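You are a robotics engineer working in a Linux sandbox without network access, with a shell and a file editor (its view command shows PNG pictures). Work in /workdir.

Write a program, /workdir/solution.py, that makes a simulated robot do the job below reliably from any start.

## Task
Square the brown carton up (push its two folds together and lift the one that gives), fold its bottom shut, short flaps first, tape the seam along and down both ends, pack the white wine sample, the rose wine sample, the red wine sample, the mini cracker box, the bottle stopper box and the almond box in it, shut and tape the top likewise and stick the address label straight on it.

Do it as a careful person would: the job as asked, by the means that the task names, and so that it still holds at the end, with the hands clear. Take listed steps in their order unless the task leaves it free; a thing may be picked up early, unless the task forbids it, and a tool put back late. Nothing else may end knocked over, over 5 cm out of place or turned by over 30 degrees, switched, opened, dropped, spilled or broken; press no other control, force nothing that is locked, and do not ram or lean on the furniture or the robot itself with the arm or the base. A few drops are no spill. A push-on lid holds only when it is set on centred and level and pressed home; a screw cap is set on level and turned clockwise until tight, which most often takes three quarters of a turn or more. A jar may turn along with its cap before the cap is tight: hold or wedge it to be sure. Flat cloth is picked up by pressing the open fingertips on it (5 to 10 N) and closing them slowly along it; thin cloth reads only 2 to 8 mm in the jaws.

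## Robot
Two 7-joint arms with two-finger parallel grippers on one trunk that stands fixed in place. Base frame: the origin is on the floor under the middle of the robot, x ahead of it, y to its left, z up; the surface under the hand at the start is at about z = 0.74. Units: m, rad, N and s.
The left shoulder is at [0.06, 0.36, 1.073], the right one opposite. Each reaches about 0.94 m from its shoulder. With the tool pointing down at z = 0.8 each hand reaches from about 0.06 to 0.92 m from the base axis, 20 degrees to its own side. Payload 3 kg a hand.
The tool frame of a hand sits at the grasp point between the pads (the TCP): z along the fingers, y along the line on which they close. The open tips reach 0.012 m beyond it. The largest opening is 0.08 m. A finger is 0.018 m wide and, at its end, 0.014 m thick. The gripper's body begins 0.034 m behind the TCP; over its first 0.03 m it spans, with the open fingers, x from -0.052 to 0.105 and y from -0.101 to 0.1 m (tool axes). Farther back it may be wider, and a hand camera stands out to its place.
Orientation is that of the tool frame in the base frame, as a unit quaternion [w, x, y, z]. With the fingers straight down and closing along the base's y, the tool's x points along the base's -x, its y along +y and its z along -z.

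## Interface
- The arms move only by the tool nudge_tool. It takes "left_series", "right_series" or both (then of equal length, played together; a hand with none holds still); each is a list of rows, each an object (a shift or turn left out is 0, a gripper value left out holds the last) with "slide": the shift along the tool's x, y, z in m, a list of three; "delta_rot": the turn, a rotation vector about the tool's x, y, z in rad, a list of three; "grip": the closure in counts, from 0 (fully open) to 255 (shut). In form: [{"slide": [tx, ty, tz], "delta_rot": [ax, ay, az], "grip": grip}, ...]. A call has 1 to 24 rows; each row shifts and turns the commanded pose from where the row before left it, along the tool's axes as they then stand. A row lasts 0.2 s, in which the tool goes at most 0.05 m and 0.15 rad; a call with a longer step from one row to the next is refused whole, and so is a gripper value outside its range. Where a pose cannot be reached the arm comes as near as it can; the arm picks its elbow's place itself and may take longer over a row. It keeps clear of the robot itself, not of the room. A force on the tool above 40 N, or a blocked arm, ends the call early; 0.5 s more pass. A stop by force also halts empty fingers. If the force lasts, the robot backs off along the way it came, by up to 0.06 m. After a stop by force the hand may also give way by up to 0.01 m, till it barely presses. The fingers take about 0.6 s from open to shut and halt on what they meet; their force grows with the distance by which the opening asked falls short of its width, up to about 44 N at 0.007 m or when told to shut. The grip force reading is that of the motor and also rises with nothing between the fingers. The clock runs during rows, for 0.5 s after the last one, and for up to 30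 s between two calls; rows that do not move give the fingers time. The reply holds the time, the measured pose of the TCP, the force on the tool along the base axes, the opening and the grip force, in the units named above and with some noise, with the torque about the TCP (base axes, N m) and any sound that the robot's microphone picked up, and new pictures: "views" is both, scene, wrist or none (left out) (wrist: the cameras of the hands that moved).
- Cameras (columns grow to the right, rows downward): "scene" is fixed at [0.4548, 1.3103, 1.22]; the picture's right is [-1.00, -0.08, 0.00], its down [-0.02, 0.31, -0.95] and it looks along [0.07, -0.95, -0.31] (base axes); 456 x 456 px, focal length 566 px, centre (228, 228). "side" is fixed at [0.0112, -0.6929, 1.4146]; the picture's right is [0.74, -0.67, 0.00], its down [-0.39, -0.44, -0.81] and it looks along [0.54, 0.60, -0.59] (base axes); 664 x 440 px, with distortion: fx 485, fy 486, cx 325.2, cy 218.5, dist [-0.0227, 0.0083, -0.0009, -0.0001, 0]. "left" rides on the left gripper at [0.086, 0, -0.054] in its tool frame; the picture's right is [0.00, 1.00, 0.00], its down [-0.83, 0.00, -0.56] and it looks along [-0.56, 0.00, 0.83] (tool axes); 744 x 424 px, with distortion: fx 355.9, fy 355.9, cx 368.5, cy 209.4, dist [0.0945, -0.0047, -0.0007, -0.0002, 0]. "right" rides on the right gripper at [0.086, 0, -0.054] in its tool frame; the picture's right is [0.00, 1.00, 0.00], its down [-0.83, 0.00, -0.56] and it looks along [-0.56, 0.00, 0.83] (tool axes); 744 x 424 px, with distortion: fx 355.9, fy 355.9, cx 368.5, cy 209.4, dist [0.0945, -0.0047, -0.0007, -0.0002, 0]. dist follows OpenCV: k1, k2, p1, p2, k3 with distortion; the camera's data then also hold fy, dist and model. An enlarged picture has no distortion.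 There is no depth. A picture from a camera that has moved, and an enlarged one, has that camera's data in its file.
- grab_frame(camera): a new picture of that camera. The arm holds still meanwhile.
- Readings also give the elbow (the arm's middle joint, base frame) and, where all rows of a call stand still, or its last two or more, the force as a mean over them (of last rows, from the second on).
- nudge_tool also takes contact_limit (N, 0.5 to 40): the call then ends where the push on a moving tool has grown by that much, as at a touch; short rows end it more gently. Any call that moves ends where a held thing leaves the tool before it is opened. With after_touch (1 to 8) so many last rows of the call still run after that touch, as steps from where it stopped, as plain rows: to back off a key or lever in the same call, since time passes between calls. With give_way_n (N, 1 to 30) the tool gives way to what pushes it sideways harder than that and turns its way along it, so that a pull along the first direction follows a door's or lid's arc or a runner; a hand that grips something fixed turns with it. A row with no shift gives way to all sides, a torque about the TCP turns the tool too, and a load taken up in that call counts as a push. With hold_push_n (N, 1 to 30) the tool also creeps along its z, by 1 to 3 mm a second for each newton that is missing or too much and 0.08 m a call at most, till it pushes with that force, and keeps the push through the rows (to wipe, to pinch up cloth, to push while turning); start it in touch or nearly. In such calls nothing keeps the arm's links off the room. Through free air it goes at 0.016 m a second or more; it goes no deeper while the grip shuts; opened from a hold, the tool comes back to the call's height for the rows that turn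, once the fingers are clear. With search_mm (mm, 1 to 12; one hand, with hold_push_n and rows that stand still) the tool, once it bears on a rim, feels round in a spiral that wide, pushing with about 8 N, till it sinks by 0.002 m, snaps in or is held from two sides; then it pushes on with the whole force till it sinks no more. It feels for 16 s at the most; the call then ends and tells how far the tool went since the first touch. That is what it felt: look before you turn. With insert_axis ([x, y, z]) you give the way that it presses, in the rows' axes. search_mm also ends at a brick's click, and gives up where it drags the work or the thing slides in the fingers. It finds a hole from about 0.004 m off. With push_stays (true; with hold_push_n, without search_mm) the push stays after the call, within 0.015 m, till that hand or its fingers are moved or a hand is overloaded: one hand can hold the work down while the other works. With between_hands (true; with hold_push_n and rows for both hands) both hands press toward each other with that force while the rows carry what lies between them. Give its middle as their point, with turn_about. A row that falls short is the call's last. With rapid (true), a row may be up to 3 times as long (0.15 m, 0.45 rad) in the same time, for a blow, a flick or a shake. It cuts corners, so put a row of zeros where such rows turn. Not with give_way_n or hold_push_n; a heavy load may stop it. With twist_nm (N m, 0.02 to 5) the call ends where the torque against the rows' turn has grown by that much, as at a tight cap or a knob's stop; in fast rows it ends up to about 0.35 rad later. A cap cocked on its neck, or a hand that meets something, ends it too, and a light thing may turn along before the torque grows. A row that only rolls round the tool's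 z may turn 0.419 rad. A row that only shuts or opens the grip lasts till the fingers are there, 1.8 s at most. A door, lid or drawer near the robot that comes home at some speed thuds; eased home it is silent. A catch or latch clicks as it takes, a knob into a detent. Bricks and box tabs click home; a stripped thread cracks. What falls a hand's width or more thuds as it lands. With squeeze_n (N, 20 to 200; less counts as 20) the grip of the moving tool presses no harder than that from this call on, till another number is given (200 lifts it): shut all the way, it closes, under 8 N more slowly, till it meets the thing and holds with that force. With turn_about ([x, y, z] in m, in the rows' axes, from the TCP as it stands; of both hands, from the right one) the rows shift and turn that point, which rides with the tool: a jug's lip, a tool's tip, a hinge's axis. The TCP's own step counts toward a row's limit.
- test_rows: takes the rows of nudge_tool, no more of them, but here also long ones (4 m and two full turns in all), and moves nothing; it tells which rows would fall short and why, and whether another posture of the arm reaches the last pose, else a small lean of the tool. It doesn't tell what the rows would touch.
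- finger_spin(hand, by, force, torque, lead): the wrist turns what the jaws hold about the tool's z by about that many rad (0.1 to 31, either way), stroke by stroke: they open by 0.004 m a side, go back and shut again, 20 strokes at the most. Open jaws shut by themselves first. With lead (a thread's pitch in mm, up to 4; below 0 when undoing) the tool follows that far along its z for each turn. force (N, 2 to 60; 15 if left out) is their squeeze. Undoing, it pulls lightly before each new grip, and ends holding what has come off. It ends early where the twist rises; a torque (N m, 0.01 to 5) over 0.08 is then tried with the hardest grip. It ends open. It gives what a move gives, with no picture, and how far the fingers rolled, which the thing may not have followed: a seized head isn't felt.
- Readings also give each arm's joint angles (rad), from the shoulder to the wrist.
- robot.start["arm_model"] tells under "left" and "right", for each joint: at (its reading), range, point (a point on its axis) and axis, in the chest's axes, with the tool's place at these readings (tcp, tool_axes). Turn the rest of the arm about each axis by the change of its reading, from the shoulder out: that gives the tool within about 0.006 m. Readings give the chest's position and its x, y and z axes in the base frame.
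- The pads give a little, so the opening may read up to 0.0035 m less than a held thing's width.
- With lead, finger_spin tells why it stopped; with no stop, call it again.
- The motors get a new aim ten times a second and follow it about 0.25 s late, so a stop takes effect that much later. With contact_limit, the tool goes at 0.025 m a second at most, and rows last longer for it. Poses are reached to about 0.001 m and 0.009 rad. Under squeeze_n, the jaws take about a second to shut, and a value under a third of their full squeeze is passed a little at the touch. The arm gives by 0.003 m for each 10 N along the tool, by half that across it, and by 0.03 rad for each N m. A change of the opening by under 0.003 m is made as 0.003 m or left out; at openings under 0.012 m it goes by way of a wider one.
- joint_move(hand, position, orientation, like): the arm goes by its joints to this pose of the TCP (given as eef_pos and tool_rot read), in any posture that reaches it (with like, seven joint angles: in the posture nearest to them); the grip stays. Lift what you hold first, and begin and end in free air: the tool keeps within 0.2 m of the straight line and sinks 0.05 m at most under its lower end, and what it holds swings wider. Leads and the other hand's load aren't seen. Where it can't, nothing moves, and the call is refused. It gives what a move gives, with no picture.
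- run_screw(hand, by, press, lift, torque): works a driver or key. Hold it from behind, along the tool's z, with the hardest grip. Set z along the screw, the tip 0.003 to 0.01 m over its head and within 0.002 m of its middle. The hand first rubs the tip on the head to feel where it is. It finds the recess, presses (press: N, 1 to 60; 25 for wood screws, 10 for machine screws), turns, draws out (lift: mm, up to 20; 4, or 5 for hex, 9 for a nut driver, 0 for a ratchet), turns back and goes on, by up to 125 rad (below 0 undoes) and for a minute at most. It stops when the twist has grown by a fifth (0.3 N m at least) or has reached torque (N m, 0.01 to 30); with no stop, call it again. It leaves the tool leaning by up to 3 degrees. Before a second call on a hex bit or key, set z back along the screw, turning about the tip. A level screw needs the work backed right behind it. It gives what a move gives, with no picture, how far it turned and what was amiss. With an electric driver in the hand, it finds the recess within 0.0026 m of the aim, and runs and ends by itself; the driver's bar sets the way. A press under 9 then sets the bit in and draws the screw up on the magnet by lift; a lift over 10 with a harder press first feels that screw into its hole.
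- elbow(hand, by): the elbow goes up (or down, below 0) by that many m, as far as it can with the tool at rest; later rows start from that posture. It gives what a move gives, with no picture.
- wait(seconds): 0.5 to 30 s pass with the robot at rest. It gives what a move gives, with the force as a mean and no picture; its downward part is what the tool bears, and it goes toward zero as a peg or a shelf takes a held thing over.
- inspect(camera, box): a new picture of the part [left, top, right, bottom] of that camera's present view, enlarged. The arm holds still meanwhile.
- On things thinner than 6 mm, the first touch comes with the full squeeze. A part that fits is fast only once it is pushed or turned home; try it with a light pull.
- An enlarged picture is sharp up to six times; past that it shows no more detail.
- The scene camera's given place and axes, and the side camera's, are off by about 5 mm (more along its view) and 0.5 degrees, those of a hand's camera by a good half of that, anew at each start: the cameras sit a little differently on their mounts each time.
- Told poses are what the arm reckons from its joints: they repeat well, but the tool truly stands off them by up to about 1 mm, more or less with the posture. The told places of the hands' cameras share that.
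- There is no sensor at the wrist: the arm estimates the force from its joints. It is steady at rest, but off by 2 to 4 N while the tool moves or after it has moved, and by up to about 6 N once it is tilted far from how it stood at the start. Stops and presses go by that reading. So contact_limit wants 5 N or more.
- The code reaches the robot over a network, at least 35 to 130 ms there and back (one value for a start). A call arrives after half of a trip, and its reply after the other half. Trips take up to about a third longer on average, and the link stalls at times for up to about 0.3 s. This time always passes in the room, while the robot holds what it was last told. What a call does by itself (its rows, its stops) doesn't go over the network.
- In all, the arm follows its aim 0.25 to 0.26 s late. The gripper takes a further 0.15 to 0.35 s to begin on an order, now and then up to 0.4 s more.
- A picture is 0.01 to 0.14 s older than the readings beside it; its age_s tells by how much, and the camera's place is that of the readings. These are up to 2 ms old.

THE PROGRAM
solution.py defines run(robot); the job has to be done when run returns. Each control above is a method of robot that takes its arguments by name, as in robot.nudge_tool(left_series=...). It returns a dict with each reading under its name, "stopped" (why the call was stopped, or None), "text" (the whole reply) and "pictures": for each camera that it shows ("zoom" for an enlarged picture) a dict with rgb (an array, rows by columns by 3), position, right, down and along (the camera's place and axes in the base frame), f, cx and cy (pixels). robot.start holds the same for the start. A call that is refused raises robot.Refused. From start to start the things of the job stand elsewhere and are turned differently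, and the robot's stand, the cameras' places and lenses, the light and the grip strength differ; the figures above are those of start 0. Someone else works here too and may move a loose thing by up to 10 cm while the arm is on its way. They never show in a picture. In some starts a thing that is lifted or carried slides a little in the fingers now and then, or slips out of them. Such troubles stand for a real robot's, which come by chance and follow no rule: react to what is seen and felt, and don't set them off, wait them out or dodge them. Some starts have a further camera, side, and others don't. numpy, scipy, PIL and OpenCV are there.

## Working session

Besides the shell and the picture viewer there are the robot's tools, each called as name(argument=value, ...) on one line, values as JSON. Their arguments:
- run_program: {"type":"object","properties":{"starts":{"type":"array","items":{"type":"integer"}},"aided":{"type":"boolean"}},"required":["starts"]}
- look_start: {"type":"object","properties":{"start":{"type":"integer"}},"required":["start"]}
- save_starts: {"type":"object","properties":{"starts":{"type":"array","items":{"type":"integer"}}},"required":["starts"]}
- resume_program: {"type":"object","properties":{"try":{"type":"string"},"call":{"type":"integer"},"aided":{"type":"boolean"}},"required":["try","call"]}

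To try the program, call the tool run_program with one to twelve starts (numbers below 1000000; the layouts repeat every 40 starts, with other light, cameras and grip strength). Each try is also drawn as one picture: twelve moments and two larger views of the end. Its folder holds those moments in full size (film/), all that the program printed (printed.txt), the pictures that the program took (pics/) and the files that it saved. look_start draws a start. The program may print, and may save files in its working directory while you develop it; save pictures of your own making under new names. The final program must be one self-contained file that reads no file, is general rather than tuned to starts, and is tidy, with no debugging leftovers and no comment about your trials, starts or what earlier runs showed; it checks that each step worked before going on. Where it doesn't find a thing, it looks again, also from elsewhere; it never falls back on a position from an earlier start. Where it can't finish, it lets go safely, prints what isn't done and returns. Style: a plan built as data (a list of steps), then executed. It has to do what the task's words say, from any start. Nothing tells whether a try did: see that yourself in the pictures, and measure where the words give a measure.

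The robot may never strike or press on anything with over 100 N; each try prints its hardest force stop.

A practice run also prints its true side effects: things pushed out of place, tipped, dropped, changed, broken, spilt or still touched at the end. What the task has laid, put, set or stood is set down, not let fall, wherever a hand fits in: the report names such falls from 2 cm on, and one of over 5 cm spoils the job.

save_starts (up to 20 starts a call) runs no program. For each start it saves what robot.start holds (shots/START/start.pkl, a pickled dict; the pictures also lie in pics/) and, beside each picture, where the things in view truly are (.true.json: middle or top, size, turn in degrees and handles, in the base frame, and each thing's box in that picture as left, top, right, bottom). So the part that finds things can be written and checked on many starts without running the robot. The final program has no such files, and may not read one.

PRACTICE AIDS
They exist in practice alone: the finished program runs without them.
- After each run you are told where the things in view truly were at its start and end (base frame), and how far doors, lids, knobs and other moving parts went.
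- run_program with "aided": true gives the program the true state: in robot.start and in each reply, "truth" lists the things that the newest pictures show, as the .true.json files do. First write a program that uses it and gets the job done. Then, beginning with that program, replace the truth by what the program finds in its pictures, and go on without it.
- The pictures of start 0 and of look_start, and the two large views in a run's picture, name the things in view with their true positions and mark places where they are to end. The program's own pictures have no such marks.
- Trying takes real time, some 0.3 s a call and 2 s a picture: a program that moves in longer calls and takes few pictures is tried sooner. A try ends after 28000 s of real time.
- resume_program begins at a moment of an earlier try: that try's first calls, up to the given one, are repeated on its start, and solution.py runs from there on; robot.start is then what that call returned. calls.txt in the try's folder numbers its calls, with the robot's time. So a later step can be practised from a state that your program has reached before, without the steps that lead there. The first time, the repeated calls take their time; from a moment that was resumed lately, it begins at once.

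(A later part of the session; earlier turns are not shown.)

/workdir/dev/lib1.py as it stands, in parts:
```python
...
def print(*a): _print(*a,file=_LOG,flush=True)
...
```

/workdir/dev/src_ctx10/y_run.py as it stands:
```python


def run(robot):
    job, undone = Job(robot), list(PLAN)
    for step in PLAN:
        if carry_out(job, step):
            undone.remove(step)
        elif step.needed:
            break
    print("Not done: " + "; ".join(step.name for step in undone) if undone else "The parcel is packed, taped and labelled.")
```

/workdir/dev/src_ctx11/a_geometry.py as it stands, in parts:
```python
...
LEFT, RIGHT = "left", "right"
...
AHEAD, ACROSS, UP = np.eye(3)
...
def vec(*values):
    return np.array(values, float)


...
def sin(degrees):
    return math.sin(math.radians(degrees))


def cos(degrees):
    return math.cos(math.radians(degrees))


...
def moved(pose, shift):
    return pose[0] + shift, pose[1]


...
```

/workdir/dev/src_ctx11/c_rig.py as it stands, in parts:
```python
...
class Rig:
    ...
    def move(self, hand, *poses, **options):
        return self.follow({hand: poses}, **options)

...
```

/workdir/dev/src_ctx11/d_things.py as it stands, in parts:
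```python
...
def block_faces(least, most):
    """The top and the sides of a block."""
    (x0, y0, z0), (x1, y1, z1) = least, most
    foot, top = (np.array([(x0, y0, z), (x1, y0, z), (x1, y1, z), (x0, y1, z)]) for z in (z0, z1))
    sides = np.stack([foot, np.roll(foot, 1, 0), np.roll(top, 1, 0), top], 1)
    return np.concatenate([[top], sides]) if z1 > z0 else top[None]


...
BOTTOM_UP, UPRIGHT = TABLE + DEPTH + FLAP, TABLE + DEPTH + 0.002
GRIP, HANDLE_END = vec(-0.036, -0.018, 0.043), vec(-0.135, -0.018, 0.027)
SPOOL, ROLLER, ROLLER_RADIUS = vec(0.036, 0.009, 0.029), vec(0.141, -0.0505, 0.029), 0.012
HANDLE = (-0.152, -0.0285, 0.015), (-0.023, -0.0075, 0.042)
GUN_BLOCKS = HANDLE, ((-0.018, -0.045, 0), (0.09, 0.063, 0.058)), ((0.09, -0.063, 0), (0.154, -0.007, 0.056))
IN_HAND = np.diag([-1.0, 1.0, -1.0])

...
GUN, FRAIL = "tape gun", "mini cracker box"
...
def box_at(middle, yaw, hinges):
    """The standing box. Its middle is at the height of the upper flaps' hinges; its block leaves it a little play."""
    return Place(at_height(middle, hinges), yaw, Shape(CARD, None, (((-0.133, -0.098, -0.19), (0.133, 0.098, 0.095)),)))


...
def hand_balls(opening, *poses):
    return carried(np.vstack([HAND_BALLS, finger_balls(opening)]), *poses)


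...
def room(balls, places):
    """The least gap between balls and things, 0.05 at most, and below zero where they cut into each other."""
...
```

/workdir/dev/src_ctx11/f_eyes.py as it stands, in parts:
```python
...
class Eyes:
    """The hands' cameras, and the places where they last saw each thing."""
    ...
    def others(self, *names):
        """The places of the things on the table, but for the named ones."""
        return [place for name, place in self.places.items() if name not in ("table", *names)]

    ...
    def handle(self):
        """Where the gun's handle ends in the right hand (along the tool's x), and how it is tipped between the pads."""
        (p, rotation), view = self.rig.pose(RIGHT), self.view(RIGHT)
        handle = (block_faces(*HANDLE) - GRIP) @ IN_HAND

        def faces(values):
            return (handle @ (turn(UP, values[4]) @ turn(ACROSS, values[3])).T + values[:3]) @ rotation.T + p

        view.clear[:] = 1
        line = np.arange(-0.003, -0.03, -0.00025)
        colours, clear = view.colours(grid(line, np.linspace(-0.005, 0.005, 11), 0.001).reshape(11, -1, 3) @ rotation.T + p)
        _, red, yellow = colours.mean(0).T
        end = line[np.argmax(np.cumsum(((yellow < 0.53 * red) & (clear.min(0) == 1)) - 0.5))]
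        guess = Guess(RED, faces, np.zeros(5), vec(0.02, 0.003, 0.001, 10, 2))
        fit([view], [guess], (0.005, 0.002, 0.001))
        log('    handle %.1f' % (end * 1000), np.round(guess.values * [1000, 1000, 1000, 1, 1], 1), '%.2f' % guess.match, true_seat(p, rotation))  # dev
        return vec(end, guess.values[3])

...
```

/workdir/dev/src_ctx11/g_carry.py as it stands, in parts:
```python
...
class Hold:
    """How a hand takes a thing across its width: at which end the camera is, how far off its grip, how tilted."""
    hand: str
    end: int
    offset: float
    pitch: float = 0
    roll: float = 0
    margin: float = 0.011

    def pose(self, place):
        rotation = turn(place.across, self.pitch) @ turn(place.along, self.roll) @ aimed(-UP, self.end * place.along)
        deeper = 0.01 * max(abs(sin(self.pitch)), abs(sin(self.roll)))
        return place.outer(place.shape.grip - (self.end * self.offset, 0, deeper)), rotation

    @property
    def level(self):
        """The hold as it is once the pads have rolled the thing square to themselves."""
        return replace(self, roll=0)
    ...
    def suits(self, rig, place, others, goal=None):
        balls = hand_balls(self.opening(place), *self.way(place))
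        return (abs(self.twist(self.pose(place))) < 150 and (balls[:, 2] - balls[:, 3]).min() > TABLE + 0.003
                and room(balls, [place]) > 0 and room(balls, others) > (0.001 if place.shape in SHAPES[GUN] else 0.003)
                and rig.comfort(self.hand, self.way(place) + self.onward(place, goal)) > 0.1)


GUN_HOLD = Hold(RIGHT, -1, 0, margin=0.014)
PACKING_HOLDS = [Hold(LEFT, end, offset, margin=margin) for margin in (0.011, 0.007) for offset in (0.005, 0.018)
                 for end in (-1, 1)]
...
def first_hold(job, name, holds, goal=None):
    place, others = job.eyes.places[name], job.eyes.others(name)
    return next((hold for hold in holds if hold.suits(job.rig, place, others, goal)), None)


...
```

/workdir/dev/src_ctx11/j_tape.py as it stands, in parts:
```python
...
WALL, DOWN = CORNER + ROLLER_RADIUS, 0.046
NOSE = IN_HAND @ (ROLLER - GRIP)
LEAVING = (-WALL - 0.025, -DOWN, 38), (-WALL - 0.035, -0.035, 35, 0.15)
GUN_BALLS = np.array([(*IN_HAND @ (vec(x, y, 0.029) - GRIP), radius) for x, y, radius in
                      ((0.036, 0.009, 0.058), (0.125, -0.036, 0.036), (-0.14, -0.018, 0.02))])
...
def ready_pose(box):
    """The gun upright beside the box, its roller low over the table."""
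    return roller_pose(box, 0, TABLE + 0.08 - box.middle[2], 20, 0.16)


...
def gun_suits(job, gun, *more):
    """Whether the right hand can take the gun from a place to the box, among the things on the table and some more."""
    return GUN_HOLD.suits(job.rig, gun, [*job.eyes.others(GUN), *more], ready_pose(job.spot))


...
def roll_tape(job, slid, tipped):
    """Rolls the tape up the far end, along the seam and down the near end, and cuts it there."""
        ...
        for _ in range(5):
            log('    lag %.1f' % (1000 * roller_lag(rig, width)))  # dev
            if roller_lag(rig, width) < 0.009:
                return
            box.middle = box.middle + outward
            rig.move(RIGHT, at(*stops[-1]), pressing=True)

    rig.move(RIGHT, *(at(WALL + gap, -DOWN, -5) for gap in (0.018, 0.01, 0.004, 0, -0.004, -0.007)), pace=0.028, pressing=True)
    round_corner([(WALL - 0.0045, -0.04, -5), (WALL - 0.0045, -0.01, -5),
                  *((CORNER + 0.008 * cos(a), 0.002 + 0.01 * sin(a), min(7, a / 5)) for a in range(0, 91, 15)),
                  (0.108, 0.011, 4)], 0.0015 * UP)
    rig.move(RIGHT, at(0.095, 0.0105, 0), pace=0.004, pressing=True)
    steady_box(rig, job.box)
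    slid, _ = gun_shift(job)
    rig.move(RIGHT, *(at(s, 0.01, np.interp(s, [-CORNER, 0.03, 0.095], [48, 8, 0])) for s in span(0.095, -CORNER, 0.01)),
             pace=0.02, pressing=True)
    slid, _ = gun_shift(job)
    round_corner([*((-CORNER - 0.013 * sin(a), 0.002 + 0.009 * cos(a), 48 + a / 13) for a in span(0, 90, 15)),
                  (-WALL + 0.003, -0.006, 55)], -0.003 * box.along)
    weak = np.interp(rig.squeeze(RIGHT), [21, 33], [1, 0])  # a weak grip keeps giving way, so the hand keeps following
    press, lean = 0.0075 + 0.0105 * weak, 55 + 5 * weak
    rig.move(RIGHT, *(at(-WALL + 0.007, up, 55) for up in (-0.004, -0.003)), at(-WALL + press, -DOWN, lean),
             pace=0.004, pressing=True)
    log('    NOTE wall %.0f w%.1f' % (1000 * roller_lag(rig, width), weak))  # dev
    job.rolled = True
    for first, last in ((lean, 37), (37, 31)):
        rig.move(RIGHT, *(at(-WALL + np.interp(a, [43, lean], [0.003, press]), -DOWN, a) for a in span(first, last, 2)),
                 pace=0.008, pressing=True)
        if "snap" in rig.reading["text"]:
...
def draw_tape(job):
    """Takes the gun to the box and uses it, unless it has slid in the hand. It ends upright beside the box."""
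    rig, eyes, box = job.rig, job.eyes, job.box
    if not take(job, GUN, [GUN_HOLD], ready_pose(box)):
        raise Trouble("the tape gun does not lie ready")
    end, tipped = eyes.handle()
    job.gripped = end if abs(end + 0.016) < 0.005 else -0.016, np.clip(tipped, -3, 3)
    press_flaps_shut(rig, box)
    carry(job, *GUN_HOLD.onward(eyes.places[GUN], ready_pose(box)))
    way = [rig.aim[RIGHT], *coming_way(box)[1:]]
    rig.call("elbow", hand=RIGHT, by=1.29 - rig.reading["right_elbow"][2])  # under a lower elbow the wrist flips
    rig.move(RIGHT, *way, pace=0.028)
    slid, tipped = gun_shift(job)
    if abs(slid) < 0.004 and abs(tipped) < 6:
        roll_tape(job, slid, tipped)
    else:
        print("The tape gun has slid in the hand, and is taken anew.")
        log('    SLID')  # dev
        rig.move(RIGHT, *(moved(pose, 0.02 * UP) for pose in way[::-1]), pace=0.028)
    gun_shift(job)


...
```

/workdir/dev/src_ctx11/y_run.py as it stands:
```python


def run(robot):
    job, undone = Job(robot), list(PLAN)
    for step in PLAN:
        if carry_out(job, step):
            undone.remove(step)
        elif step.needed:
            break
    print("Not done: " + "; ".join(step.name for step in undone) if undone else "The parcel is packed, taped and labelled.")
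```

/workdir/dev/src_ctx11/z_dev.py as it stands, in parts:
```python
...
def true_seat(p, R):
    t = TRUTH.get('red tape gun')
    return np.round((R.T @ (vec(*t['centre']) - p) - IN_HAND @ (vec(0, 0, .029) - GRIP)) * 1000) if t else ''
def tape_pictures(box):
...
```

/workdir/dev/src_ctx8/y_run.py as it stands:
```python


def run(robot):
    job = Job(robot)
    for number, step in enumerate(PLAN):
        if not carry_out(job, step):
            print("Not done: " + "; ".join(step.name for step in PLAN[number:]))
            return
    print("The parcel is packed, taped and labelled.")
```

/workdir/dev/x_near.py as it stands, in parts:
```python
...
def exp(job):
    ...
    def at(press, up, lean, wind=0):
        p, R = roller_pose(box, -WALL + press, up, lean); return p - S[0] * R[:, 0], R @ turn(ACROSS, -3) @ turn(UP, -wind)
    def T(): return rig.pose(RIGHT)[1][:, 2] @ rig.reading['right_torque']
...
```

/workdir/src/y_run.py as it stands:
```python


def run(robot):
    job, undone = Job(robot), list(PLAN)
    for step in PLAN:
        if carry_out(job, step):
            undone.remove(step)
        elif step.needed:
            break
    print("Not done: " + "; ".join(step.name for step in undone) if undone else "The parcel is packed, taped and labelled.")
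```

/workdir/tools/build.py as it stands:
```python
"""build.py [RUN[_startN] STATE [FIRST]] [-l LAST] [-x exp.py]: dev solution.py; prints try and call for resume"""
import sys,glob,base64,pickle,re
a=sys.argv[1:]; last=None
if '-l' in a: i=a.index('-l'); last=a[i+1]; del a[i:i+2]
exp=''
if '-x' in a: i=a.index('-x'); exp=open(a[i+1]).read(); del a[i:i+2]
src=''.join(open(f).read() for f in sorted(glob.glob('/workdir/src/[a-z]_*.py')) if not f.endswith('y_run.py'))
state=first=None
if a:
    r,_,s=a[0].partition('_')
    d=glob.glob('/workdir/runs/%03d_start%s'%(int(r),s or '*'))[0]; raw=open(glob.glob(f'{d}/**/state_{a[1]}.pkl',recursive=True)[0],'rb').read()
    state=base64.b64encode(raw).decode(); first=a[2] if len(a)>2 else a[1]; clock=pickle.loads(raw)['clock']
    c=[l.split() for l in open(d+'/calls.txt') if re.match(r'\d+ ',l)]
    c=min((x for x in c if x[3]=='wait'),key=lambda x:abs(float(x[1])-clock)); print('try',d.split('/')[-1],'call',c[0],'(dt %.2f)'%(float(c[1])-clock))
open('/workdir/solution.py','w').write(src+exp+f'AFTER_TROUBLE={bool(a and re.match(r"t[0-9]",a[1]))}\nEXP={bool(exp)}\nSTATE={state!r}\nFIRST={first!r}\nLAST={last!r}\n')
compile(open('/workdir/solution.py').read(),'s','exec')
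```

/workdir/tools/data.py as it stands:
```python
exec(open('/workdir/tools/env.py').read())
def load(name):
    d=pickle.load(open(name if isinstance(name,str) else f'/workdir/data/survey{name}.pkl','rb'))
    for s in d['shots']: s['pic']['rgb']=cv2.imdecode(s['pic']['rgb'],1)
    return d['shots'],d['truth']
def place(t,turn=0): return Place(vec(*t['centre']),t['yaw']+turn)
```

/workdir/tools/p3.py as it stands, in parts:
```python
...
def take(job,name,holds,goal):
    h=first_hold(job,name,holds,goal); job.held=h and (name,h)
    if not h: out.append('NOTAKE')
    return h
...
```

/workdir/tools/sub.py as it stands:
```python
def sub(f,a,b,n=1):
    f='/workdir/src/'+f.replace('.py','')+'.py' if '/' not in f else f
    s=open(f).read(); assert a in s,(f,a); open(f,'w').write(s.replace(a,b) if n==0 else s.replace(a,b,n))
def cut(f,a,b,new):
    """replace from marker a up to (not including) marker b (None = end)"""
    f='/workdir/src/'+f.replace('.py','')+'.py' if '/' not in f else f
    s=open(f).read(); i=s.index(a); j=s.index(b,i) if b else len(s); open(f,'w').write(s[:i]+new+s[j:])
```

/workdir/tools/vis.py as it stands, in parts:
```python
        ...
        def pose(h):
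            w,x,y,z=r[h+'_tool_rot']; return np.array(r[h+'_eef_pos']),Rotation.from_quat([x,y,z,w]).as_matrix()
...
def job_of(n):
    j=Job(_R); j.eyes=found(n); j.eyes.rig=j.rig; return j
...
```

View /workdir/view/a.png

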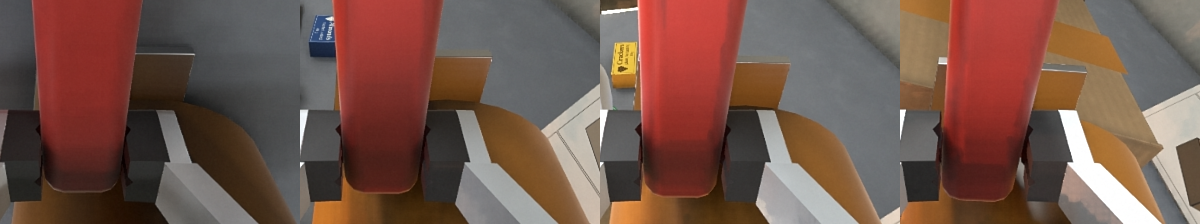

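```bash
cd /workdir && python3 - <<'E'
exec(open('tools/sub.py').read())
sub('d_things','IN_HAND = np.diag','SEAT = GRIP - 0.012 * UP\nIN_HAND = np.diag')
sub('g_carry','    margin: float = 0.011\n','    margin: float = 0.011\n    depth: float = 0\n')
sub('g_carry','deeper = 0.01 * max(abs(sin(self.pitch)), abs(sin(self.roll)))','deeper = self.depth or 0.01 * max(abs(sin(self.pitch)), abs(sin(self.roll)))')
sub('g_carry','GUN_HOLD = Hold(RIGHT, -1, 0, margin=0.014)\n','GUN_HOLD = Hold(RIGHT, -1, 0, margin=0.014, depth=(GRIP - SEAT)[2])\nTAPING_HOLDS = [replace(GUN_HOLD, roll=roll) for roll in (0, -3, 3, -6, 6, -9, 9)]\n')
sub('j_tape','NOSE = IN_HAND @ (ROLLER - GRIP)','NOSE = IN_HAND @ (ROLLER - SEAT)')
sub('j_tape','vec(x, y, 0.029) - GRIP','vec(x, y, 0.029) - SEAT')
sub('j_tape','    return GUN_HOLD.suits(job.rig, gun, [*job.eyes.others(GUN), *more], ready_pose(job.spot))','    return any(hold.suits(job.rig, gun, [*job.eyes.others(GUN), *more], ready_pose(job.spot)) for hold in TAPING_HOLDS)')
sub('j_tape','take(job, GUN, [GUN_HOLD], ready_pose(box))','take(job, GUN, TAPING_HOLDS, ready_pose(box))')
sub('f_eyes','(block_faces(*HANDLE) - GRIP)','(block_faces(*HANDLE) - SEAT)')
sub('z_dev','(vec(0, 0, .029) - GRIP)','(vec(0, 0, .029) - SEAT)')
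E
cat > /tmp/v.py <<'E'
exec(open('/workdir/tools/vis.py').read())
out=[]
for n in range(30):
    j=job_of(n); h=first_hold(j,GUN,TAPING_HOLDS); g=j.eyes.places[GUN]; out.append((n,h and h.roll))
print(out,[round(1000*room(hand_balls(.05,h.pose(g)),[g]),1) for h in TAPING_HOLDS])
E
python3 /tmp/v.py
```

```text
[(0, 0), (1, 0), (2, -9), (3, -3), (4, 0), (5, 0), (6, 0), (7, -6), (8, 0), (9, 0), (10, 0), (11, 0), (12, 0), (13, 0), (14, 0), (15, -3), (16, -3), (17, -3), (18, 0), (19, 0), (20, 0), (21, -3), (22, -3), (23, -3), (24, 0), (25, -3), (26, -3), (27, -3), (28, 0), (29, 0)] [np.float64(7.0), np.float64(6.9), np.float64(6.9), np.float64(5.5), np.float64(6.7), np.float64(3.0), np.float64(6.4)]
```

```bash
cd /workdir && cat > dev/x_true.py <<'E'
_h = Eyes.handle
def _h2(self):
    v = _h(self); return vec(-0.016 + true_seat(*self.rig.pose(RIGHT))[0] / 1000, v[1])
Eyes.handle = _h2
def exp(job): return True
E
python3 - <<'E'
exec(open('tools/sub.py').read())
sub('j_tape','[(WALL - 0.0045, -0.04, -5), (WALL - 0.0045, -0.01, -5),','[(WALL - 0.007, -0.04, -5), (WALL - 0.007, -0.01, -5),')
sub('j_tape','CORNER + 0.008 * cos(a), 0.002','CORNER + 0.005 * cos(a), 0.002')
sub('j_tape','press, lean = 0.0075 + 0.0105 * weak, 55 + 5 * weak','press, lean = 0.0075, 55')
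E
python3 tools/build.py 82_43 tape -l gun -x dev/x_true.py
```

```text
try 082_start43 call 126 (dt 0.00)
```

resume_program(try="082_start43", call=126, aided=true)

```text
start 43: the program ran to its end; ended at 1228 s after 497 calls; force stops 1, the hardest at 40 N; side effects: none; picture: runs/085_start43/film.png
truly, at the start (base frame, m): brown carton middle [0.574, 0.198, 0.742], turned -85.0 degrees; white wine sample middle [0.407, 0.44, 0.758], turned -103.0 degrees; brown carton inside top [0.529, 0.195, 0.828], turned -85.0 degrees; rose wine sample middle [0.773, 0.521, 0.758], turned 79.0 degrees; red wine sample middle [0.584, 0.409, 0.758], turned 122.0 degrees; mini cracker box middle [0.739, 0.39, 0.757], turned 109.0 degrees; bottle stopper box middle [0.624, 0.545, 0.756], turned -175.0 degrees; almond box middle [0.81, 0.28, 0.755], turned -96.0 degrees; address label middle [0.654, -0.342, 0.815], turned -85.0 degrees; brown carton back wall middle [0.588, 0.029, 0.752], turned to 178.0 degrees (shut 90.0, open 0.0); brown carton right wall middle [0.591, -0.006, 0.745], turned to 2.0 degrees (shut 90.0, open 0.0); brown carton left bottom flap middle [0.481, 0.226, 0.749], turned to 0.0 degrees (shut 90.0, open 0.0); brown carton back top flap middle [0.681, 0.037, 0.752], turned to 0.0 degrees (shut 90.0, open 0.0); brown carton right top flap middle [0.68, 0.002, 0.745], turned to -0.0 degrees (shut 90.0, open 0.0); red tape gun middle [0.625, -0.188, 0.769], turned 5.0 degrees; brown carton back bottom flap middle [0.494, 0.021, 0.752], turned to 0.0 degrees (shut 90.0, open 0.0)
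truly, at the end (base frame, m): brown carton middle [0.523, 0.295, 0.876], turned -176.0 degrees; white wine sample middle [0.407, 0.44, 0.758], turned -103.0 degrees; rose wine sample middle [0.773, 0.521, 0.758], turned 79.0 degrees; red wine sample middle [0.584, 0.409, 0.758], turned 122.0 degrees; mini cracker box middle [0.739, 0.39, 0.757], turned 109.0 degrees; bottle stopper box middle [0.624, 0.545, 0.756], turned -175.0 degrees; almond box middle [0.81, 0.28, 0.755], turned -96.0 degrees; address label middle [0.654, -0.342, 0.815], turned -85.0 degrees; brown carton front bottom flap middle [0.525, 0.26, 0.953], turned to 52.9 degrees (shut 90.0, open 0.0); brown carton right bottom flap middle [0.45, 0.203, 0.925], turned to 87.6 degrees (shut 90.0, open 0.0); brown carton right wall middle [0.406, 0.2, 0.876], turned to 89.9 degrees (shut 90.0, open 0.0); brown carton back bottom flap middle [0.531, 0.156, 0.953], turned to 52.9 degrees (shut 90.0, open 0.0); brown carton left bottom flap middle [0.607, 0.213, 0.925], turned to 87.6 degrees (shut 90.0, open 0.0); brown carton front top flap middle [0.523, 0.293, 0.783], turned to 2.2 degrees (shut 90.0, open 0.0); brown carton left wall middle [0.65, 0.216, 0.876], turned to 89.9 degrees (shut 90.0, open 0.0); brown carton right top flap middle [0.406, 0.201, 0.787], turned to -0.0 degrees (shut 90.0, open 0.0)
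truly, parts that move: brown carton back wall turns from 90 (shut) to 0 (open) degrees: 178 at the start, 45.4 to 178 on the way, 90.1 at the end; brown carton right wall turns from 90 (shut) to 0 (open) degrees: 2 at the start, 2 to 134.6 on the way, 89.9 at the end; brown carton left bottom flap turns from 90 (shut) to 0 (open) degrees: 0 at the start, 0 to 122.2 on the way, 87.6 at the end; brown carton back top flap turns from 90 (shut) to 0 (open) degrees: 0 at the start, -0.4 to 2 on the way, 0.8 at the end; brown carton right top flap turns from 90 (shut) to 0 (open) degrees: -0 at the start, -0 to -0 on the way, -0 at the end; brown carton back bottom flap turns from 90 (shut) to 0 (open) degrees: 0 at the start, -2.7 to 90.3 on the way, 52.9 at the end; brown carton right bottom flap turns from 90 (shut) to 0 (open) degrees: -0 at the start, -0 to 119 on the way, 87.6 at the end; brown carton left top flap turns from 90 (shut) to 0 (open) degrees: 0 at the start, 0 to 0 on the way, 0 at the end
The tape gun has slid in the hand, and is taken anew.
tape the bottom: the tape has a gap
tape the bottom: stopped in row 6 (right hand): the force on the tool passed its limit at 40 N (the readings are from after the stop); the commanded pose is now the measured one
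The tape gun has slid in the hand, and is taken anew.
tape the bottom: the tape has a gap
The tape gun has slid in the hand, and is taken anew.
tape the bottom: the tape has a gap
The tape gun has slid in the hand, and is taken anew.
tape the bottom: stopped in row 3 (right hand): the held thing left the tool; the commanded pose is now the measured one
The tape gun has slid in the hand, and is taken anew.
tape the bottom: the tape has a gap
The tape gun has slid in the hand, and is taken anew.
tape the bottom: the tape has a gap
The tape gun has slid in the hand, and is taken anew.
tape the bottom: the tape has a gap
The tape gun has slid in the hand, and is taken anew.
tape the bottom: the tape has a gap
The tape gun has slid in the hand, and is taken anew.
tape the bottom: the tape has a gap
```

```bash
cd /workdir && sh tools/sum.sh 085 | cut -c1-200 | head -8; grep -v -E " l \[|find|unmoved" runs/085*/log.txt | sed -n '/tape gun right/,/Tok\|tape 1/p' | cut -c1-120 | head -42
```

```text
=== 43 h-26.0 h-26.3 SLID h-23.5 
  !326 the tape has a gap @tape_seam h-26.8 
  !402 (right hand): the force on the tool passed its limit at 40 N  @tape_seam,draw_tape h-26.0 h-24.8 SLID 
  !497 the tape has a gap @tape_seam h-26.3 h-25.8 SLID h-21.3 
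  !605 the tape has a gap @tape_seam h-26.8 h-25.8 SLID 
  !698 (right hand): the held thing left the tool @tape_seam,put_at h-26.3 h-26.5 SLID h-22.0 
  !799 the tape has a gap @tape_seam h-26.3 h-24.8 SLID h-26.8 
  !905 the tape has a gap @tape_seam h-27.0 h-25.5 SLID 
    tape gun right -1 0 0 0 0.014 0.012
.259.6 r [ 0.55  -0.087  1.121] e [ 0 -2  0] 0.00 F [1 2 0] w0.050  
 262.6 r [ 0.736 -0.161  1.06 ] jm [ 0.26  0.51  0.04  1.38 -0.02  1.25  0.29] 
.264.0 r [ 0.743 -0.158  0.933] e [-1  1  0] 0.00 F [-3  1  0] w0.050  
.265.4 r [ 0.744 -0.158  0.822] e [0 0 1] 0.01 F [-1  0  2] w0.050  
    CMP tape gun [ 0.78  -0.141] 0 err [1 0] 0.2 
.267.8 r [ 0.744 -0.159  0.8  ] e [ 0  0 -1] 0.00 F [-1 -1  1] w0.050  
.270.0 r [ 0.744 -0.159  0.771] e [0 0 0] 0.00 F [ 0 -2  1] w0.050  
.271.9 r [ 0.744 -0.159  0.771] e [0 0 0] 0.00 F [ 0 -2  1] w0.022  
    handle -26.0 [12.  -0.4  1.1  1.8  0.4] 0.61 [ 1. -1. -0.]
.286.5 r [ 0.59  -0.04   0.963] e [0 0 0] 0.00 F [ 2  1 -6] w0.022  
 289.1 r [0.514 0.02  0.997] e [0 0 0] 0.01 F [ 1  0 -7] w0.022  
 290.7 r [0.515 0.019 0.997] e [0 0 0] 0.00 F [ 2  2 -8] w0.022  
 294.2 r [0.726 0.18  1.016] e [ 1 -1 -1] 0.00 F [ 1  2 -9] w0.022  
    handle -26.3 [13.  -0.5 -0.3 10.5  1.8] 0.72 [ 0. -1.  7.]
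    SLID
 298.6 r [0.514 0.021 1.019] e [0 1 1] 0.01 F [ 3  2 -8] w0.022  
    handle -23.5 [ 6.7  0.5  0.1  8.3 -1.3] 0.77 [-1. -1.  7.]
.304.4 r [ 0.566 -0.217  0.816] e [2 1 0] 0.01 F [-3  3  0] w0.022  
.307.0 r [ 0.563 -0.219  0.815] e [-1 -1 -1] 0.01 F [-2  2 -2] w0.022  
.308.8 r [ 0.564 -0.219  0.791] e [ 0 -1  0] 0.00 F [-4 -1  0] w0.022  
 311.9 r [ 0.564 -0.218  0.773] e [0 0 5] 0.00 F [-2  2  1] w0.022  row 12 (right hand): the force on the tool changed b
.313.1 r [ 0.564 -0.218  0.773] e [0 0 0] 0.00 F [-2  2  1] w0.050  
.315.1 r [ 0.564 -0.217  1.06 ] e [0 1 0] 0.00 F [-1  1  0] w0.050  
    CMP tape gun [ 0.603 -0.2  ] -0 err [  61 -232] -33.2 tilt 100
 325.6 r [ 0.552 -0.086  1.12 ] jm [-0.07 -0.04  0.5   2.02  0.3   1.08 -1.34] 
    carton [ 0.5311  0.2073  2.3873  0.0191 75.     51.0156 75.     52.6782] 351 0.79 [0. 0.]
    CMP box [0.531 0.207] 2 err [ 0 -1] -0.5 l88 r88 f53 b53 w90 z0.927
TROUBLE the tape has a gap @tape_seam:1820
.328.3 r [ 0.553 -0.094  1.149] e [0 0 0] 0.00 F [ 0  3 -3] w0.050  
 333.7 r [ 0.42 -0.46  1.14] jm [-0.25 -0.58 -0.02  2.46 -0.01  1.27 -0.26] 
 339.8 r [ 0.543 -0.063  1.12 ] jm [ 0.3  -0.04  0.18  2.02  0.28  1.05 -1.25] 
    carton [ 0.531   0.2077  3.2647 -0.2372 83.8701 62.0056 83.7941 62.7965] 383 0.87 [0. 0.]
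    CMP box [0.531 0.208] 3 err [ 0 -1] 0.4 l88 r88 f53 b53 w90 z0.927
    carton [ 0.531   0.2077  3.2373 -0.2201 83.8903 62.0045 83.8677 62.8407] 382 0.87 [0. 0.]
    CMP box [0.531 0.208] 3 err [ 0 -1] 0.4 l88 r88 f53 b53 w90 z0.927
.342.8 r [ 0.542 -0.062  1.12 ] e [-1  1  0] 0.00 F [ 0 -2 -1] w0.080  
 350.9 r [0.602 0.03  1.06 ] jm [0.2  0.34 0.2  1.96 1.61 1.17 0.86] 
.352.5 r [0.598 0.08  0.916] e [ 0  0 -1] 0.00 F [ 1  1 -3] w0.080  
.356.3 r [0.599 0.084 0.918] e [ 1 -3  1] 0.00 F [ 3 -2  0] w0.080  
.358.1 r [0.601 0.054 0.918] e [0 0 1] 0.00 F [ 2  2 -2] w0.080  
.359.9 r [0.604 0.015 1.168] e [-1  0  0] 0.00 F [ 3  1 -2] w0.080  
```

```bash
cd /workdir && grep -E "handle|gun right" runs/085*/log.txt | cut -c1-70 | head -18; grep -B9 -m1 "passed its limit" runs/085*/log.txt | cut -c1-130; grep -E " 294\.[0-9] s" runs/085*/calls.txt
```

```text
    tape gun right -1 0 0 0 0.014 0.012
    handle -26.0 [12.  -0.4  1.1  1.8  0.4] 0.61 [ 1. -1. -0.]
    handle -26.3 [13.  -0.5 -0.3 10.5  1.8] 0.72 [ 0. -1.  7.]
    handle -23.5 [ 6.7  0.5  0.1  8.3 -1.3] 0.77 [-1. -1.  7.]
    tape gun right -1 0 0 0 0.014 0.012
    handle -26.8 [11.8 -0.6  1.1  1.5  0.4] 1.00 [ 2. -1. -0.]
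    tape gun right -1 0 0 0 0.014 0.012
    handle -26.0 [14.6 -0.7  1.4  1.4  0.4] 0.96 [ 1. -0.  1.]
    handle -24.8 [17.9 -0.7  0.7 12.7  0.3] 0.57 [ 1. -1.  9.]
    handle -18.0 [15.7  0.   1.4  9.  -1.5] 0.53 [ 0. -0.  9.]
    tape gun right -1 0 0 0 0.014 0.012
    handle -26.3 [11.7 -0.6  1.3  1.2  0.5] 1.00 [ 1. -1. -0.]
    handle -25.8 [10.5 -0.6  1.7 12.5 -0.1] 0.80 [ 0. -2.  8.]
    handle -21.3 [11.2  0.2  0.7  7.7 -1.4] 0.80 [-1. -0.  8.]
    tape gun right -1 0 0 0 0.014 0.012
    handle -26.8 [10.8 -0.7  1.2  1.3  0.3] 0.99 [ 2. -1.  0.]
    handle -25.8 [11.4 -0.1  1.2 12.6  0.1] 0.79 [2. 0. 8.]
    handle -19.5 [12.2 -0.   1.1  7.8 -1.3] 0.82 [ 1. -1.  7.]
 386.6 l [0.5   0.298 1.065] jm [-0.1  -0.31  0.23  2.42  0.08  1.03  0.16] 
.388.4 l [0.511 0.179 0.985] e [1 0 0] 0.00 F [0 0 0] w0.080  
 391.0 l [0.51  0.178 0.941] e [0 0 6] 0.00 F [-3  0 14] w0.078  
 396.5 l [0.511 0.178 0.941] e [ 0 -1  6] 0.00 F [-3  0 13] w0.078  
.396.5 r [ 0.534 -0.071  0.956] e [ 0  0 -1] 0.00 F [ 0  0 -5] w0.022  
 399.1 l [0.511 0.178 0.941] e [0 0 6] 0.00 F [-3  0 14] w0.078  
.399.1 r [0.514 0.016 0.998] e [0 0 1] 0.00 F [ 2  0 -6] w0.022  
 400.6 l [0.511 0.178 0.941] e [ 0 -1  6] 0.01 F [-1  1 13] w0.078  
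.400.6 r [0.514 0.016 0.998] e [0 0 0] 0.00 F [ 1  2 -5] w0.022  
 402.3 l [0.511 0.178 0.944] e [ 1 -1  9] 0.01 F [-2  0  8] w0.080  row 6 (right hand): the force on the tool passed its limit 
148 294.2 s nudge_tool
149 294.4 s grab_frame
```

```bash
cd /workdir && grep -A7 -m1 "passed its limit" runs/085*/log.txt | cut -c1-150 | tail -7;  grep -B24 -m1 "passed its limit" runs/085*/log.txt | grep " r .*jm" | cut -c1-130; python3 - <<'E'
import pickle,glob
s=pickle.load(open('runs/085_start43/state_t2.pkl','rb'))
for k,v in s['eyes']['places'].items():
    if k in ('leaflet','label','tape gun','carton'): print(k,v['__place'][0][:2].round(3),round(v['__place'][1]))
E
grep -E " (399|40[0-3])\.[0-9] s" runs/085*/calls.txt | cut -c1-200
```

```text
 402.3 r [0.592 0.025 1.003] e [-131 -154  -14] 0.23 F [ 1  2 -6] w0.022 [-0.56  0.82  1.06  1.98  1.31  0.89  0.45] row 6 (right hand): the force on 
TROUBLE stopped in row 6 (right hand): the force on the tool passed its limit at 40 N (the readings are from after the @tape_seam:1815 draw_tape:1793 
.404.6 l [0.511 0.178 0.971] e [ 0  1 -3] 0.00 F [-1  0  0] w0.080  
.405.8 l [0.51  0.178 1.06 ] e [-1  0  0] 0.00 F [ 0 -1 -1] w0.080  
 407.7 l [0.42 0.46 1.14] jm [-0.25 -0.59 -0.02  2.46 -0.01  1.27 -0.26] 
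 407.7 r [0.591 0.026 1.003] e [-1  1  1] 0.00 F [-1  2 -7] w0.022  
 410.2 r [0.514 0.016 0.998] e [0 0 1] 0.01 F [ 1 -1 -7] w0.022  
 373.5 r [ 0.568 -0.219  1.06 ] jm [ 0.08 -0.05  0.19  2.16  0.01  1.03  0.27] 
carton [0.53 0.18] 5
tape gun [ 0.603 -0.2  ] 0
leaflet [0.938 0.124] 5
label [ 0.654 -0.342] 5
200 399.1 s nudge_tool
201 400.6 s elbow
202 402.3 s nudge_tool
203 403.4 s wait
```

```bash
cd /workdir && python3 - <<'E'
import glob,pickle
for f in sorted(glob.glob('runs/085_start43/view*_tape_r.pkl')):
    s=pickle.load(open(f,'rb'))
    if 294<s['reading']['clock']<295: m,y,_=s['places']['carton']['__place']
open('dev/x_roll.py','w').write(open('dev/x_true.py').read()+f'''
BOXAT = {m[0]}, {m[1]}, {y}
def exp(job):
    job.eyes.places['carton'] = box_at(vec(*BOXAT[:2], 0), BOXAT[2], BOTTOM_UP); job.gripped = vec(-.016, 0); job.held = GUN, GUN_HOLD
    job.rig.move(LEFT, moved(job.rig.aim[LEFT], -.006 * UP), pressing=True)
    roll_tape(job, 0, 9); job.eyes.handle()
''')
print(m,y)
E
python3 tools/build.py 82_43 tape -x dev/x_roll.py
```

```text
[0.53226134 0.18320202 0.927     ] 4.22880417490255
try 082_start43 call 126 (dt 0.00)
```

resume_program(try="085_start43", call=148, aided=true)

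```text
start 43: the program ran to its end; ended at 333 s after 18 calls; force stops 0; side effects: parcel front bottom is still touched; parcel gun is still touched; picture: runs/086_start43/film.png
truly, at the start (base frame, m): brown carton middle [0.574, 0.198, 0.742], turned -85.0 degrees; white wine sample middle [0.407, 0.44, 0.758], turned -103.0 degrees; brown carton inside top [0.529, 0.195, 0.828], turned -85.0 degrees; rose wine sample middle [0.773, 0.521, 0.758], turned 79.0 degrees; red wine sample middle [0.584, 0.409, 0.758], turned 122.0 degrees; mini cracker box middle [0.739, 0.39, 0.757], turned 109.0 degrees; bottle stopper box middle [0.624, 0.545, 0.756], turned -175.0 degrees; almond box middle [0.81, 0.28, 0.755], turned -96.0 degrees; address label middle [0.654, -0.342, 0.815], turned -85.0 degrees; brown carton back wall middle [0.588, 0.029, 0.752], turned to 178.0 degrees (shut 90.0, open 0.0); brown carton right wall middle [0.591, -0.006, 0.745], turned to 2.0 degrees (shut 90.0, open 0.0); brown carton left bottom flap middle [0.481, 0.226, 0.749], turned to 0.0 degrees (shut 90.0, open 0.0); brown carton back top flap middle [0.681, 0.037, 0.752], turned to 0.0 degrees (shut 90.0, open 0.0); brown carton right top flap middle [0.68, 0.002, 0.745], turned to -0.0 degrees (shut 90.0, open 0.0); red tape gun middle [0.625, -0.188, 0.769], turned 5.0 degrees; brown carton back bottom flap middle [0.494, 0.021, 0.752], turned to 0.0 degrees (shut 90.0, open 0.0)
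truly, at the end (base frame, m): brown carton middle [0.529, 0.27, 0.876], turned -177.0 degrees; white wine sample middle [0.407, 0.44, 0.758], turned -103.0 degrees; brown carton inside top [0.534, 0.184, 0.921], turned -177.0 degrees; rose wine sample middle [0.773, 0.521, 0.758], turned 79.0 degrees; red wine sample middle [0.584, 0.409, 0.758], turned 122.0 degrees; mini cracker box middle [0.739, 0.39, 0.757], turned 109.0 degrees; bottle stopper box middle [0.624, 0.545, 0.756], turned -175.0 degrees; almond box middle [0.81, 0.28, 0.755], turned -96.0 degrees; address label middle [0.654, -0.342, 0.815], turned -85.0 degrees; brown carton front bottom flap middle [0.531, 0.227, 0.927], turned to 90.3 degrees (shut 90.0, open 0.0); red tape gun middle [0.543, 0.031, 0.968], turned 33.0 degrees; brown carton right bottom flap middle [0.455, 0.179, 0.923], turned to 90.0 degrees (shut 90.0, open 0.0); brown carton back bottom flap middle [0.536, 0.14, 0.927], turned to 90.2 degrees (shut 90.0, open 0.0); brown carton left bottom flap middle [0.612, 0.188, 0.923], turned to 90.0 degrees (shut 90.0, open 0.0); brown carton right wall middle [0.412, 0.176, 0.876], turned to 89.8 degrees (shut 90.0, open 0.0); brown carton back wall middle [0.539, 0.097, 0.876], turned to 90.2 degrees (shut 90.0, open 0.0)
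truly, parts that move: brown carton back wall turns from 90 (shut) to 0 (open) degrees: 178 at the start, 90.2 to 178 on the way, 90.2 at the end; brown carton right wall turns from 90 (shut) to 0 (open) degrees: 2 at the start, 2 to 89.8 on the way, 89.8 at the end; brown carton left bottom flap turns from 90 (shut) to 0 (open) degrees: 0 at the start, 0 to 90 on the way, 90 at the end; brown carton back top flap turns from 90 (shut) to 0 (open) degrees: 0 at the start, 0 to 1.2 on the way, 1.1 at the end; brown carton right top flap turns from 90 (shut) to 0 (open) degrees: -0 at the start, -0 to -0 on the way, -0 at the end; brown carton back bottom flap turns from 90 (shut) to 0 (open) degrees: 0 at the start, 0 to 90.3 on the way, 90.2 at the end; brown carton front bottom flap turns from 90 (shut) to 0 (open) degrees: 51.2 at the start, 51.2 to 90.3 on the way, 90.3 at the end; brown carton right bottom flap turns from 90 (shut) to 0 (open) degrees: 87.5 at the start, 87.5 to 90 on the way, 90 at the end
```

```bash
cd /workdir && grep -v -E " l \[|find|unmoved" runs/086*/log.txt | cut -c1-120 | head -30; tail -9 runs/086*/calls.txt
```

```text
 295.2 r [0.725 0.18  1.016] e [-1  0  1] 0.00 F [ 1  1 -9] w0.022  
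 297.2 r [0.708 0.193 1.056] e [ 1 -1  2] 0.02 F [ 5  2 -6] w0.022   heard: rip
 302.6 r [0.669 0.192 1.117] e [0 0 1] 0.01 F [ 4  1 -6] w0.022   heard: rip
 304.3 r [0.66  0.191 1.121] e [0 0 4] 0.01 F [3 3 2] w0.022  
    lag 4.5
 305.1 r [0.659 0.19  1.119] e [0 0 5] 0.01 F [2 2 4] w0.022   heard: rip
    handle -26.3 [ 8.1  0.1  0.7 12.8 -0.1] 0.65 [ 0. -1.  7.]
 318.4 r [0.301 0.164 1.083] e [0 0 4] 0.01 F [0 3 0] w0.022   heard: rip, rip, rip, rip
    handle -25.8 [ 4.7  0.6  0.1 11.4 -0.8] 0.87 [ 1. -1.  7.]
.322.2 r [0.275 0.163 1.052] e [-1  0  3] 0.02 F [-3 -2 -6] w0.022  
    lag 3.6
 325.6 r [0.28  0.163 1.011] e [0 1 2] 0.02 F [-2  2 -7] w0.023  
    NOTE wall 9 w0.9
 328.2 r [0.321 0.167 1.044] e [0 1 2] 0.01 F [-1  3 -8] w0.023   heard: snap
.333.3 r [0.515 0.021 0.998] e [1 1 0] 0.01 F [ 0  2 -7] w0.022  
    handle -26.3 [ 7.2  0.3  0.1  7.6 -0.9] 0.78 [-1. -2.  6.]
158 313.2 s nudge_tool
159 313.3 s grab_frame
160 318.4 s nudge_tool
161 318.5 s grab_frame
162 322.2 s nudge_tool
163 325.6 s nudge_tool
164 328.2 s nudge_tool
165 333.3 s nudge_tool
166 333.4 s grab_frame
```

```bash
cd /workdir && grep -B1 "NOTE wall" runs/082_start{2,14,5}/log.txt | grep " r \[" | cut -c1-130 | head -4; sed -i 's/turn(ACROSS, -3)/turn(ACROSS, -10)/; s/^BOXAT.*/BOXAT = 0.53226, 0.1832, 4.23/; s/for lean, p0, p1 in .*/for lean, p0, p1 in ((85, 3, 4), (75, 4, 5), (65, 5, 7), (55, 7, 12), (65, 7, 10), (75, 6, 8), (85, 5, 6), (90, 4, 4)):/' dev/x_near.py && python3 tools/build.py 82_43 tape -x dev/x_near.py
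```

```text
runs/082_start2/log.txt- 384.6 r [0.3   0.174 1.007] e [-1  1  0] 0.02 F [-6 -5 -3] w0.023   heard: rip, rip
runs/082_start2/log.txt- 906.6 r [0.304 0.187 0.925] e [-3 -1  3] 0.03 F [-5 -4 -2] w0.023   heard: rip, rip, snap, rip
runs/082_start14/log.txt- 350.1 r [0.295 0.282 1.007] e [-3  1 -1] 0.02 F [-2  1 -1] w0.022   heard: rip, rip, rip
runs/082_start14/log.txt- 925.4 r [0.296 0.269 0.926] e [-3  0  2] 0.03 F [-2  1 -3] w0.022   heard: rip, rip, rip, snap, rip
try 082_start43 call 126 (dt 0.00)
```

resume_program(try="086_start43", call=160, aided=true)

```text
start 43: the program ran to its end; ended at 378 s after 43 calls; force stops 0; side effects: parcel front bottom is still touched; parcel gun is still touched; picture: runs/087_start43/film.png
truly, at the start (base frame, m): brown carton middle [0.574, 0.198, 0.742], turned -85.0 degrees; white wine sample middle [0.407, 0.44, 0.758], turned -103.0 degrees; brown carton inside top [0.529, 0.195, 0.828], turned -85.0 degrees; rose wine sample middle [0.773, 0.521, 0.758], turned 79.0 degrees; red wine sample middle [0.584, 0.409, 0.758], turned 122.0 degrees; mini cracker box middle [0.739, 0.39, 0.757], turned 109.0 degrees; bottle stopper box middle [0.624, 0.545, 0.756], turned -175.0 degrees; almond box middle [0.81, 0.28, 0.755], turned -96.0 degrees; address label middle [0.654, -0.342, 0.815], turned -85.0 degrees; brown carton back wall middle [0.588, 0.029, 0.752], turned to 178.0 degrees (shut 90.0, open 0.0); brown carton right wall middle [0.591, -0.006, 0.745], turned to 2.0 degrees (shut 90.0, open 0.0); brown carton left bottom flap middle [0.481, 0.226, 0.749], turned to 0.0 degrees (shut 90.0, open 0.0); brown carton back top flap middle [0.681, 0.037, 0.752], turned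 to 0.0 degrees (shut 90.0, open 0.0); brown carton right top flap middle [0.68, 0.002, 0.745], turned to -0.0 degrees (shut 90.0, open 0.0); red tape gun middle [0.625, -0.188, 0.769], turned 5.0 degrees; brown carton back bottom flap middle [0.494, 0.021, 0.752], turned to 0.0 degrees (shut 90.0, open 0.0)
truly, at the end (base frame, m): brown carton middle [0.53, 0.271, 0.876], turned -176.0 degrees; white wine sample middle [0.407, 0.44, 0.758], turned -103.0 degrees; brown carton inside top [0.535, 0.184, 0.921], turned -176.0 degrees; rose wine sample middle [0.773, 0.521, 0.758], turned 79.0 degrees; red wine sample middle [0.584, 0.409, 0.758], turned 122.0 degrees; mini cracker box middle [0.739, 0.39, 0.757], turned 109.0 degrees; bottle stopper box middle [0.624, 0.545, 0.756], turned -175.0 degrees; almond box middle [0.81, 0.28, 0.755], turned -96.0 degrees; address label middle [0.654, -0.342, 0.815], turned -85.0 degrees; brown carton front bottom flap middle [0.532, 0.228, 0.927], turned to 90.3 degrees (shut 90.0, open 0.0); red tape gun middle [0.239, 0.161, 0.926], turned 3.0 degrees; brown carton right bottom flap middle [0.457, 0.179, 0.923], turned to 90.0 degrees (shut 90.0, open 0.0); brown carton back bottom flap middle [0.538, 0.141, 0.927], turned to 90.2 degrees (shut 90.0, open 0.0); brown carton left bottom flap middle [0.614, 0.19, 0.923], turned to 90.0 degrees (shut 90.0, open 0.0); brown carton right wall middle [0.414, 0.176, 0.876], turned to 89.8 degrees (shut 90.0, open 0.0); brown carton front top flap middle [0.53, 0.27, 0.783], turned to 1.2 degrees (shut 90.0, open 0.0)
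truly, parts that move: brown carton back wall turns from 90 (shut) to 0 (open) degrees: 178 at the start, 90.2 to 178 on the way, 90.2 at the end; brown carton right wall turns from 90 (shut) to 0 (open) degrees: 2 at the start, 2 to 89.8 on the way, 89.8 at the end; brown carton left bottom flap turns from 90 (shut) to 0 (open) degrees: 0 at the start, 0 to 90 on the way, 90 at the end; brown carton back top flap turns from 90 (shut) to 0 (open) degrees: 0 at the start, 0 to 0 on the way, 0 at the end; brown carton right top flap turns from 90 (shut) to 0 (open) degrees: -0 at the start, -0 to -0 on the way, -0 at the end; brown carton back bottom flap turns from 90 (shut) to 0 (open) degrees: 0 at the start, 0 to 90.3 on the way, 90.2 at the end; brown carton front bottom flap turns from 90 (shut) to 0 (open) degrees: 90.3 at the start, 90.3 to 90.3 on the way, 90.3 at the end; brown carton right bottom flap turns from 90 (shut) to 0 (open) degrees: 90 at the start, 90 to 90 on the way, 90 at the end
```

```bash
cd /workdir && grep -E "RES|handle|CRASH|Trouble" runs/087*/log.txt | cut -c1-100
```

```text
RES 85 3 4 w0.0222 T0.16>0.67 [-7.8  1.6  0.5] |  |  rip, rip |  |  [0.226 0.159 0.928] [-0.07  0.6 
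    handle -26.8 [ 5.4  1.5  0.1 11.9  1.6] 0.86 [-1. -2.  7.]
RES 75 4 5 w0.0226 T0.33>0.03 [1.1 1.3 1.8] |  |  |  |  [0.24  0.16  0.958] [-0.22  0.57  1.27  2.55
    handle -26.8 [ 0.2  0.9  0.  10.6  2.7] 0.80 [-1. -2.  7.]
RES 65 5 7 w0.0229 T0.14>0.26 [ 2.7  0.8 -1. ] |  |  |  |  [0.258 0.161 0.985] [-0.36  0.62  1.41  2
    handle -26.0 [-3.5 -0.5 -0.1  9.8  4.2] 0.58 [-1. -4.  7.]
RES 55 7 12 w0.0229 T0.20>0.65 [-4.  -2.5 -2.1] |  |  |  |  [0.282 0.163 1.008] [-0.44  0.73  1.49  
    handle -26.5 [-1.7  0.2 -0.  14.   2.2] 0.52 [-3. -5.  7.]
RES 65 7 10 w0.0229 T0.14>0.86 [-3.8  0.9  1.1] |  |  rip |  |  [0.258 0.161 0.985] [-0.37  0.64  1.
    handle -26.0 [-2.7  0.2 -0.  13.8  2.5] 0.52 [-5. -6.  7.]
RES 75 6 8 w0.0244 T0.19>0.32 [-1.4  2.7  2.2] |  |  |  |  [0.239 0.161 0.959] [-0.24  0.6   1.29  2
    handle -27.0 [-3.6 -0.  -0.  14.   2.4] 0.52 [-5. -6.  6.]
RES 85 5 6 w0.0244 T0.33>0.34 [ 0.1 -0.3 -1.6] |  |  |  |  [0.225 0.16  0.93 ] [-0.09  0.62  1.13  2
    handle -26.5 [ 0.7  1.1  0.  15.   1.5] 0.50 [-5. -6.  7.]
RES 90 4 4 w0.0244 T0.17>0.32 [ 0.8  0.7 -2.7] |  |  |  |  [0.22  0.159 0.914] [-0.02  0.65  1.05  2
    handle -26.3 [ 0.7 -0.4 -0.  -5.1  1.5] 0.12 [-5. -5.  6.]
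```

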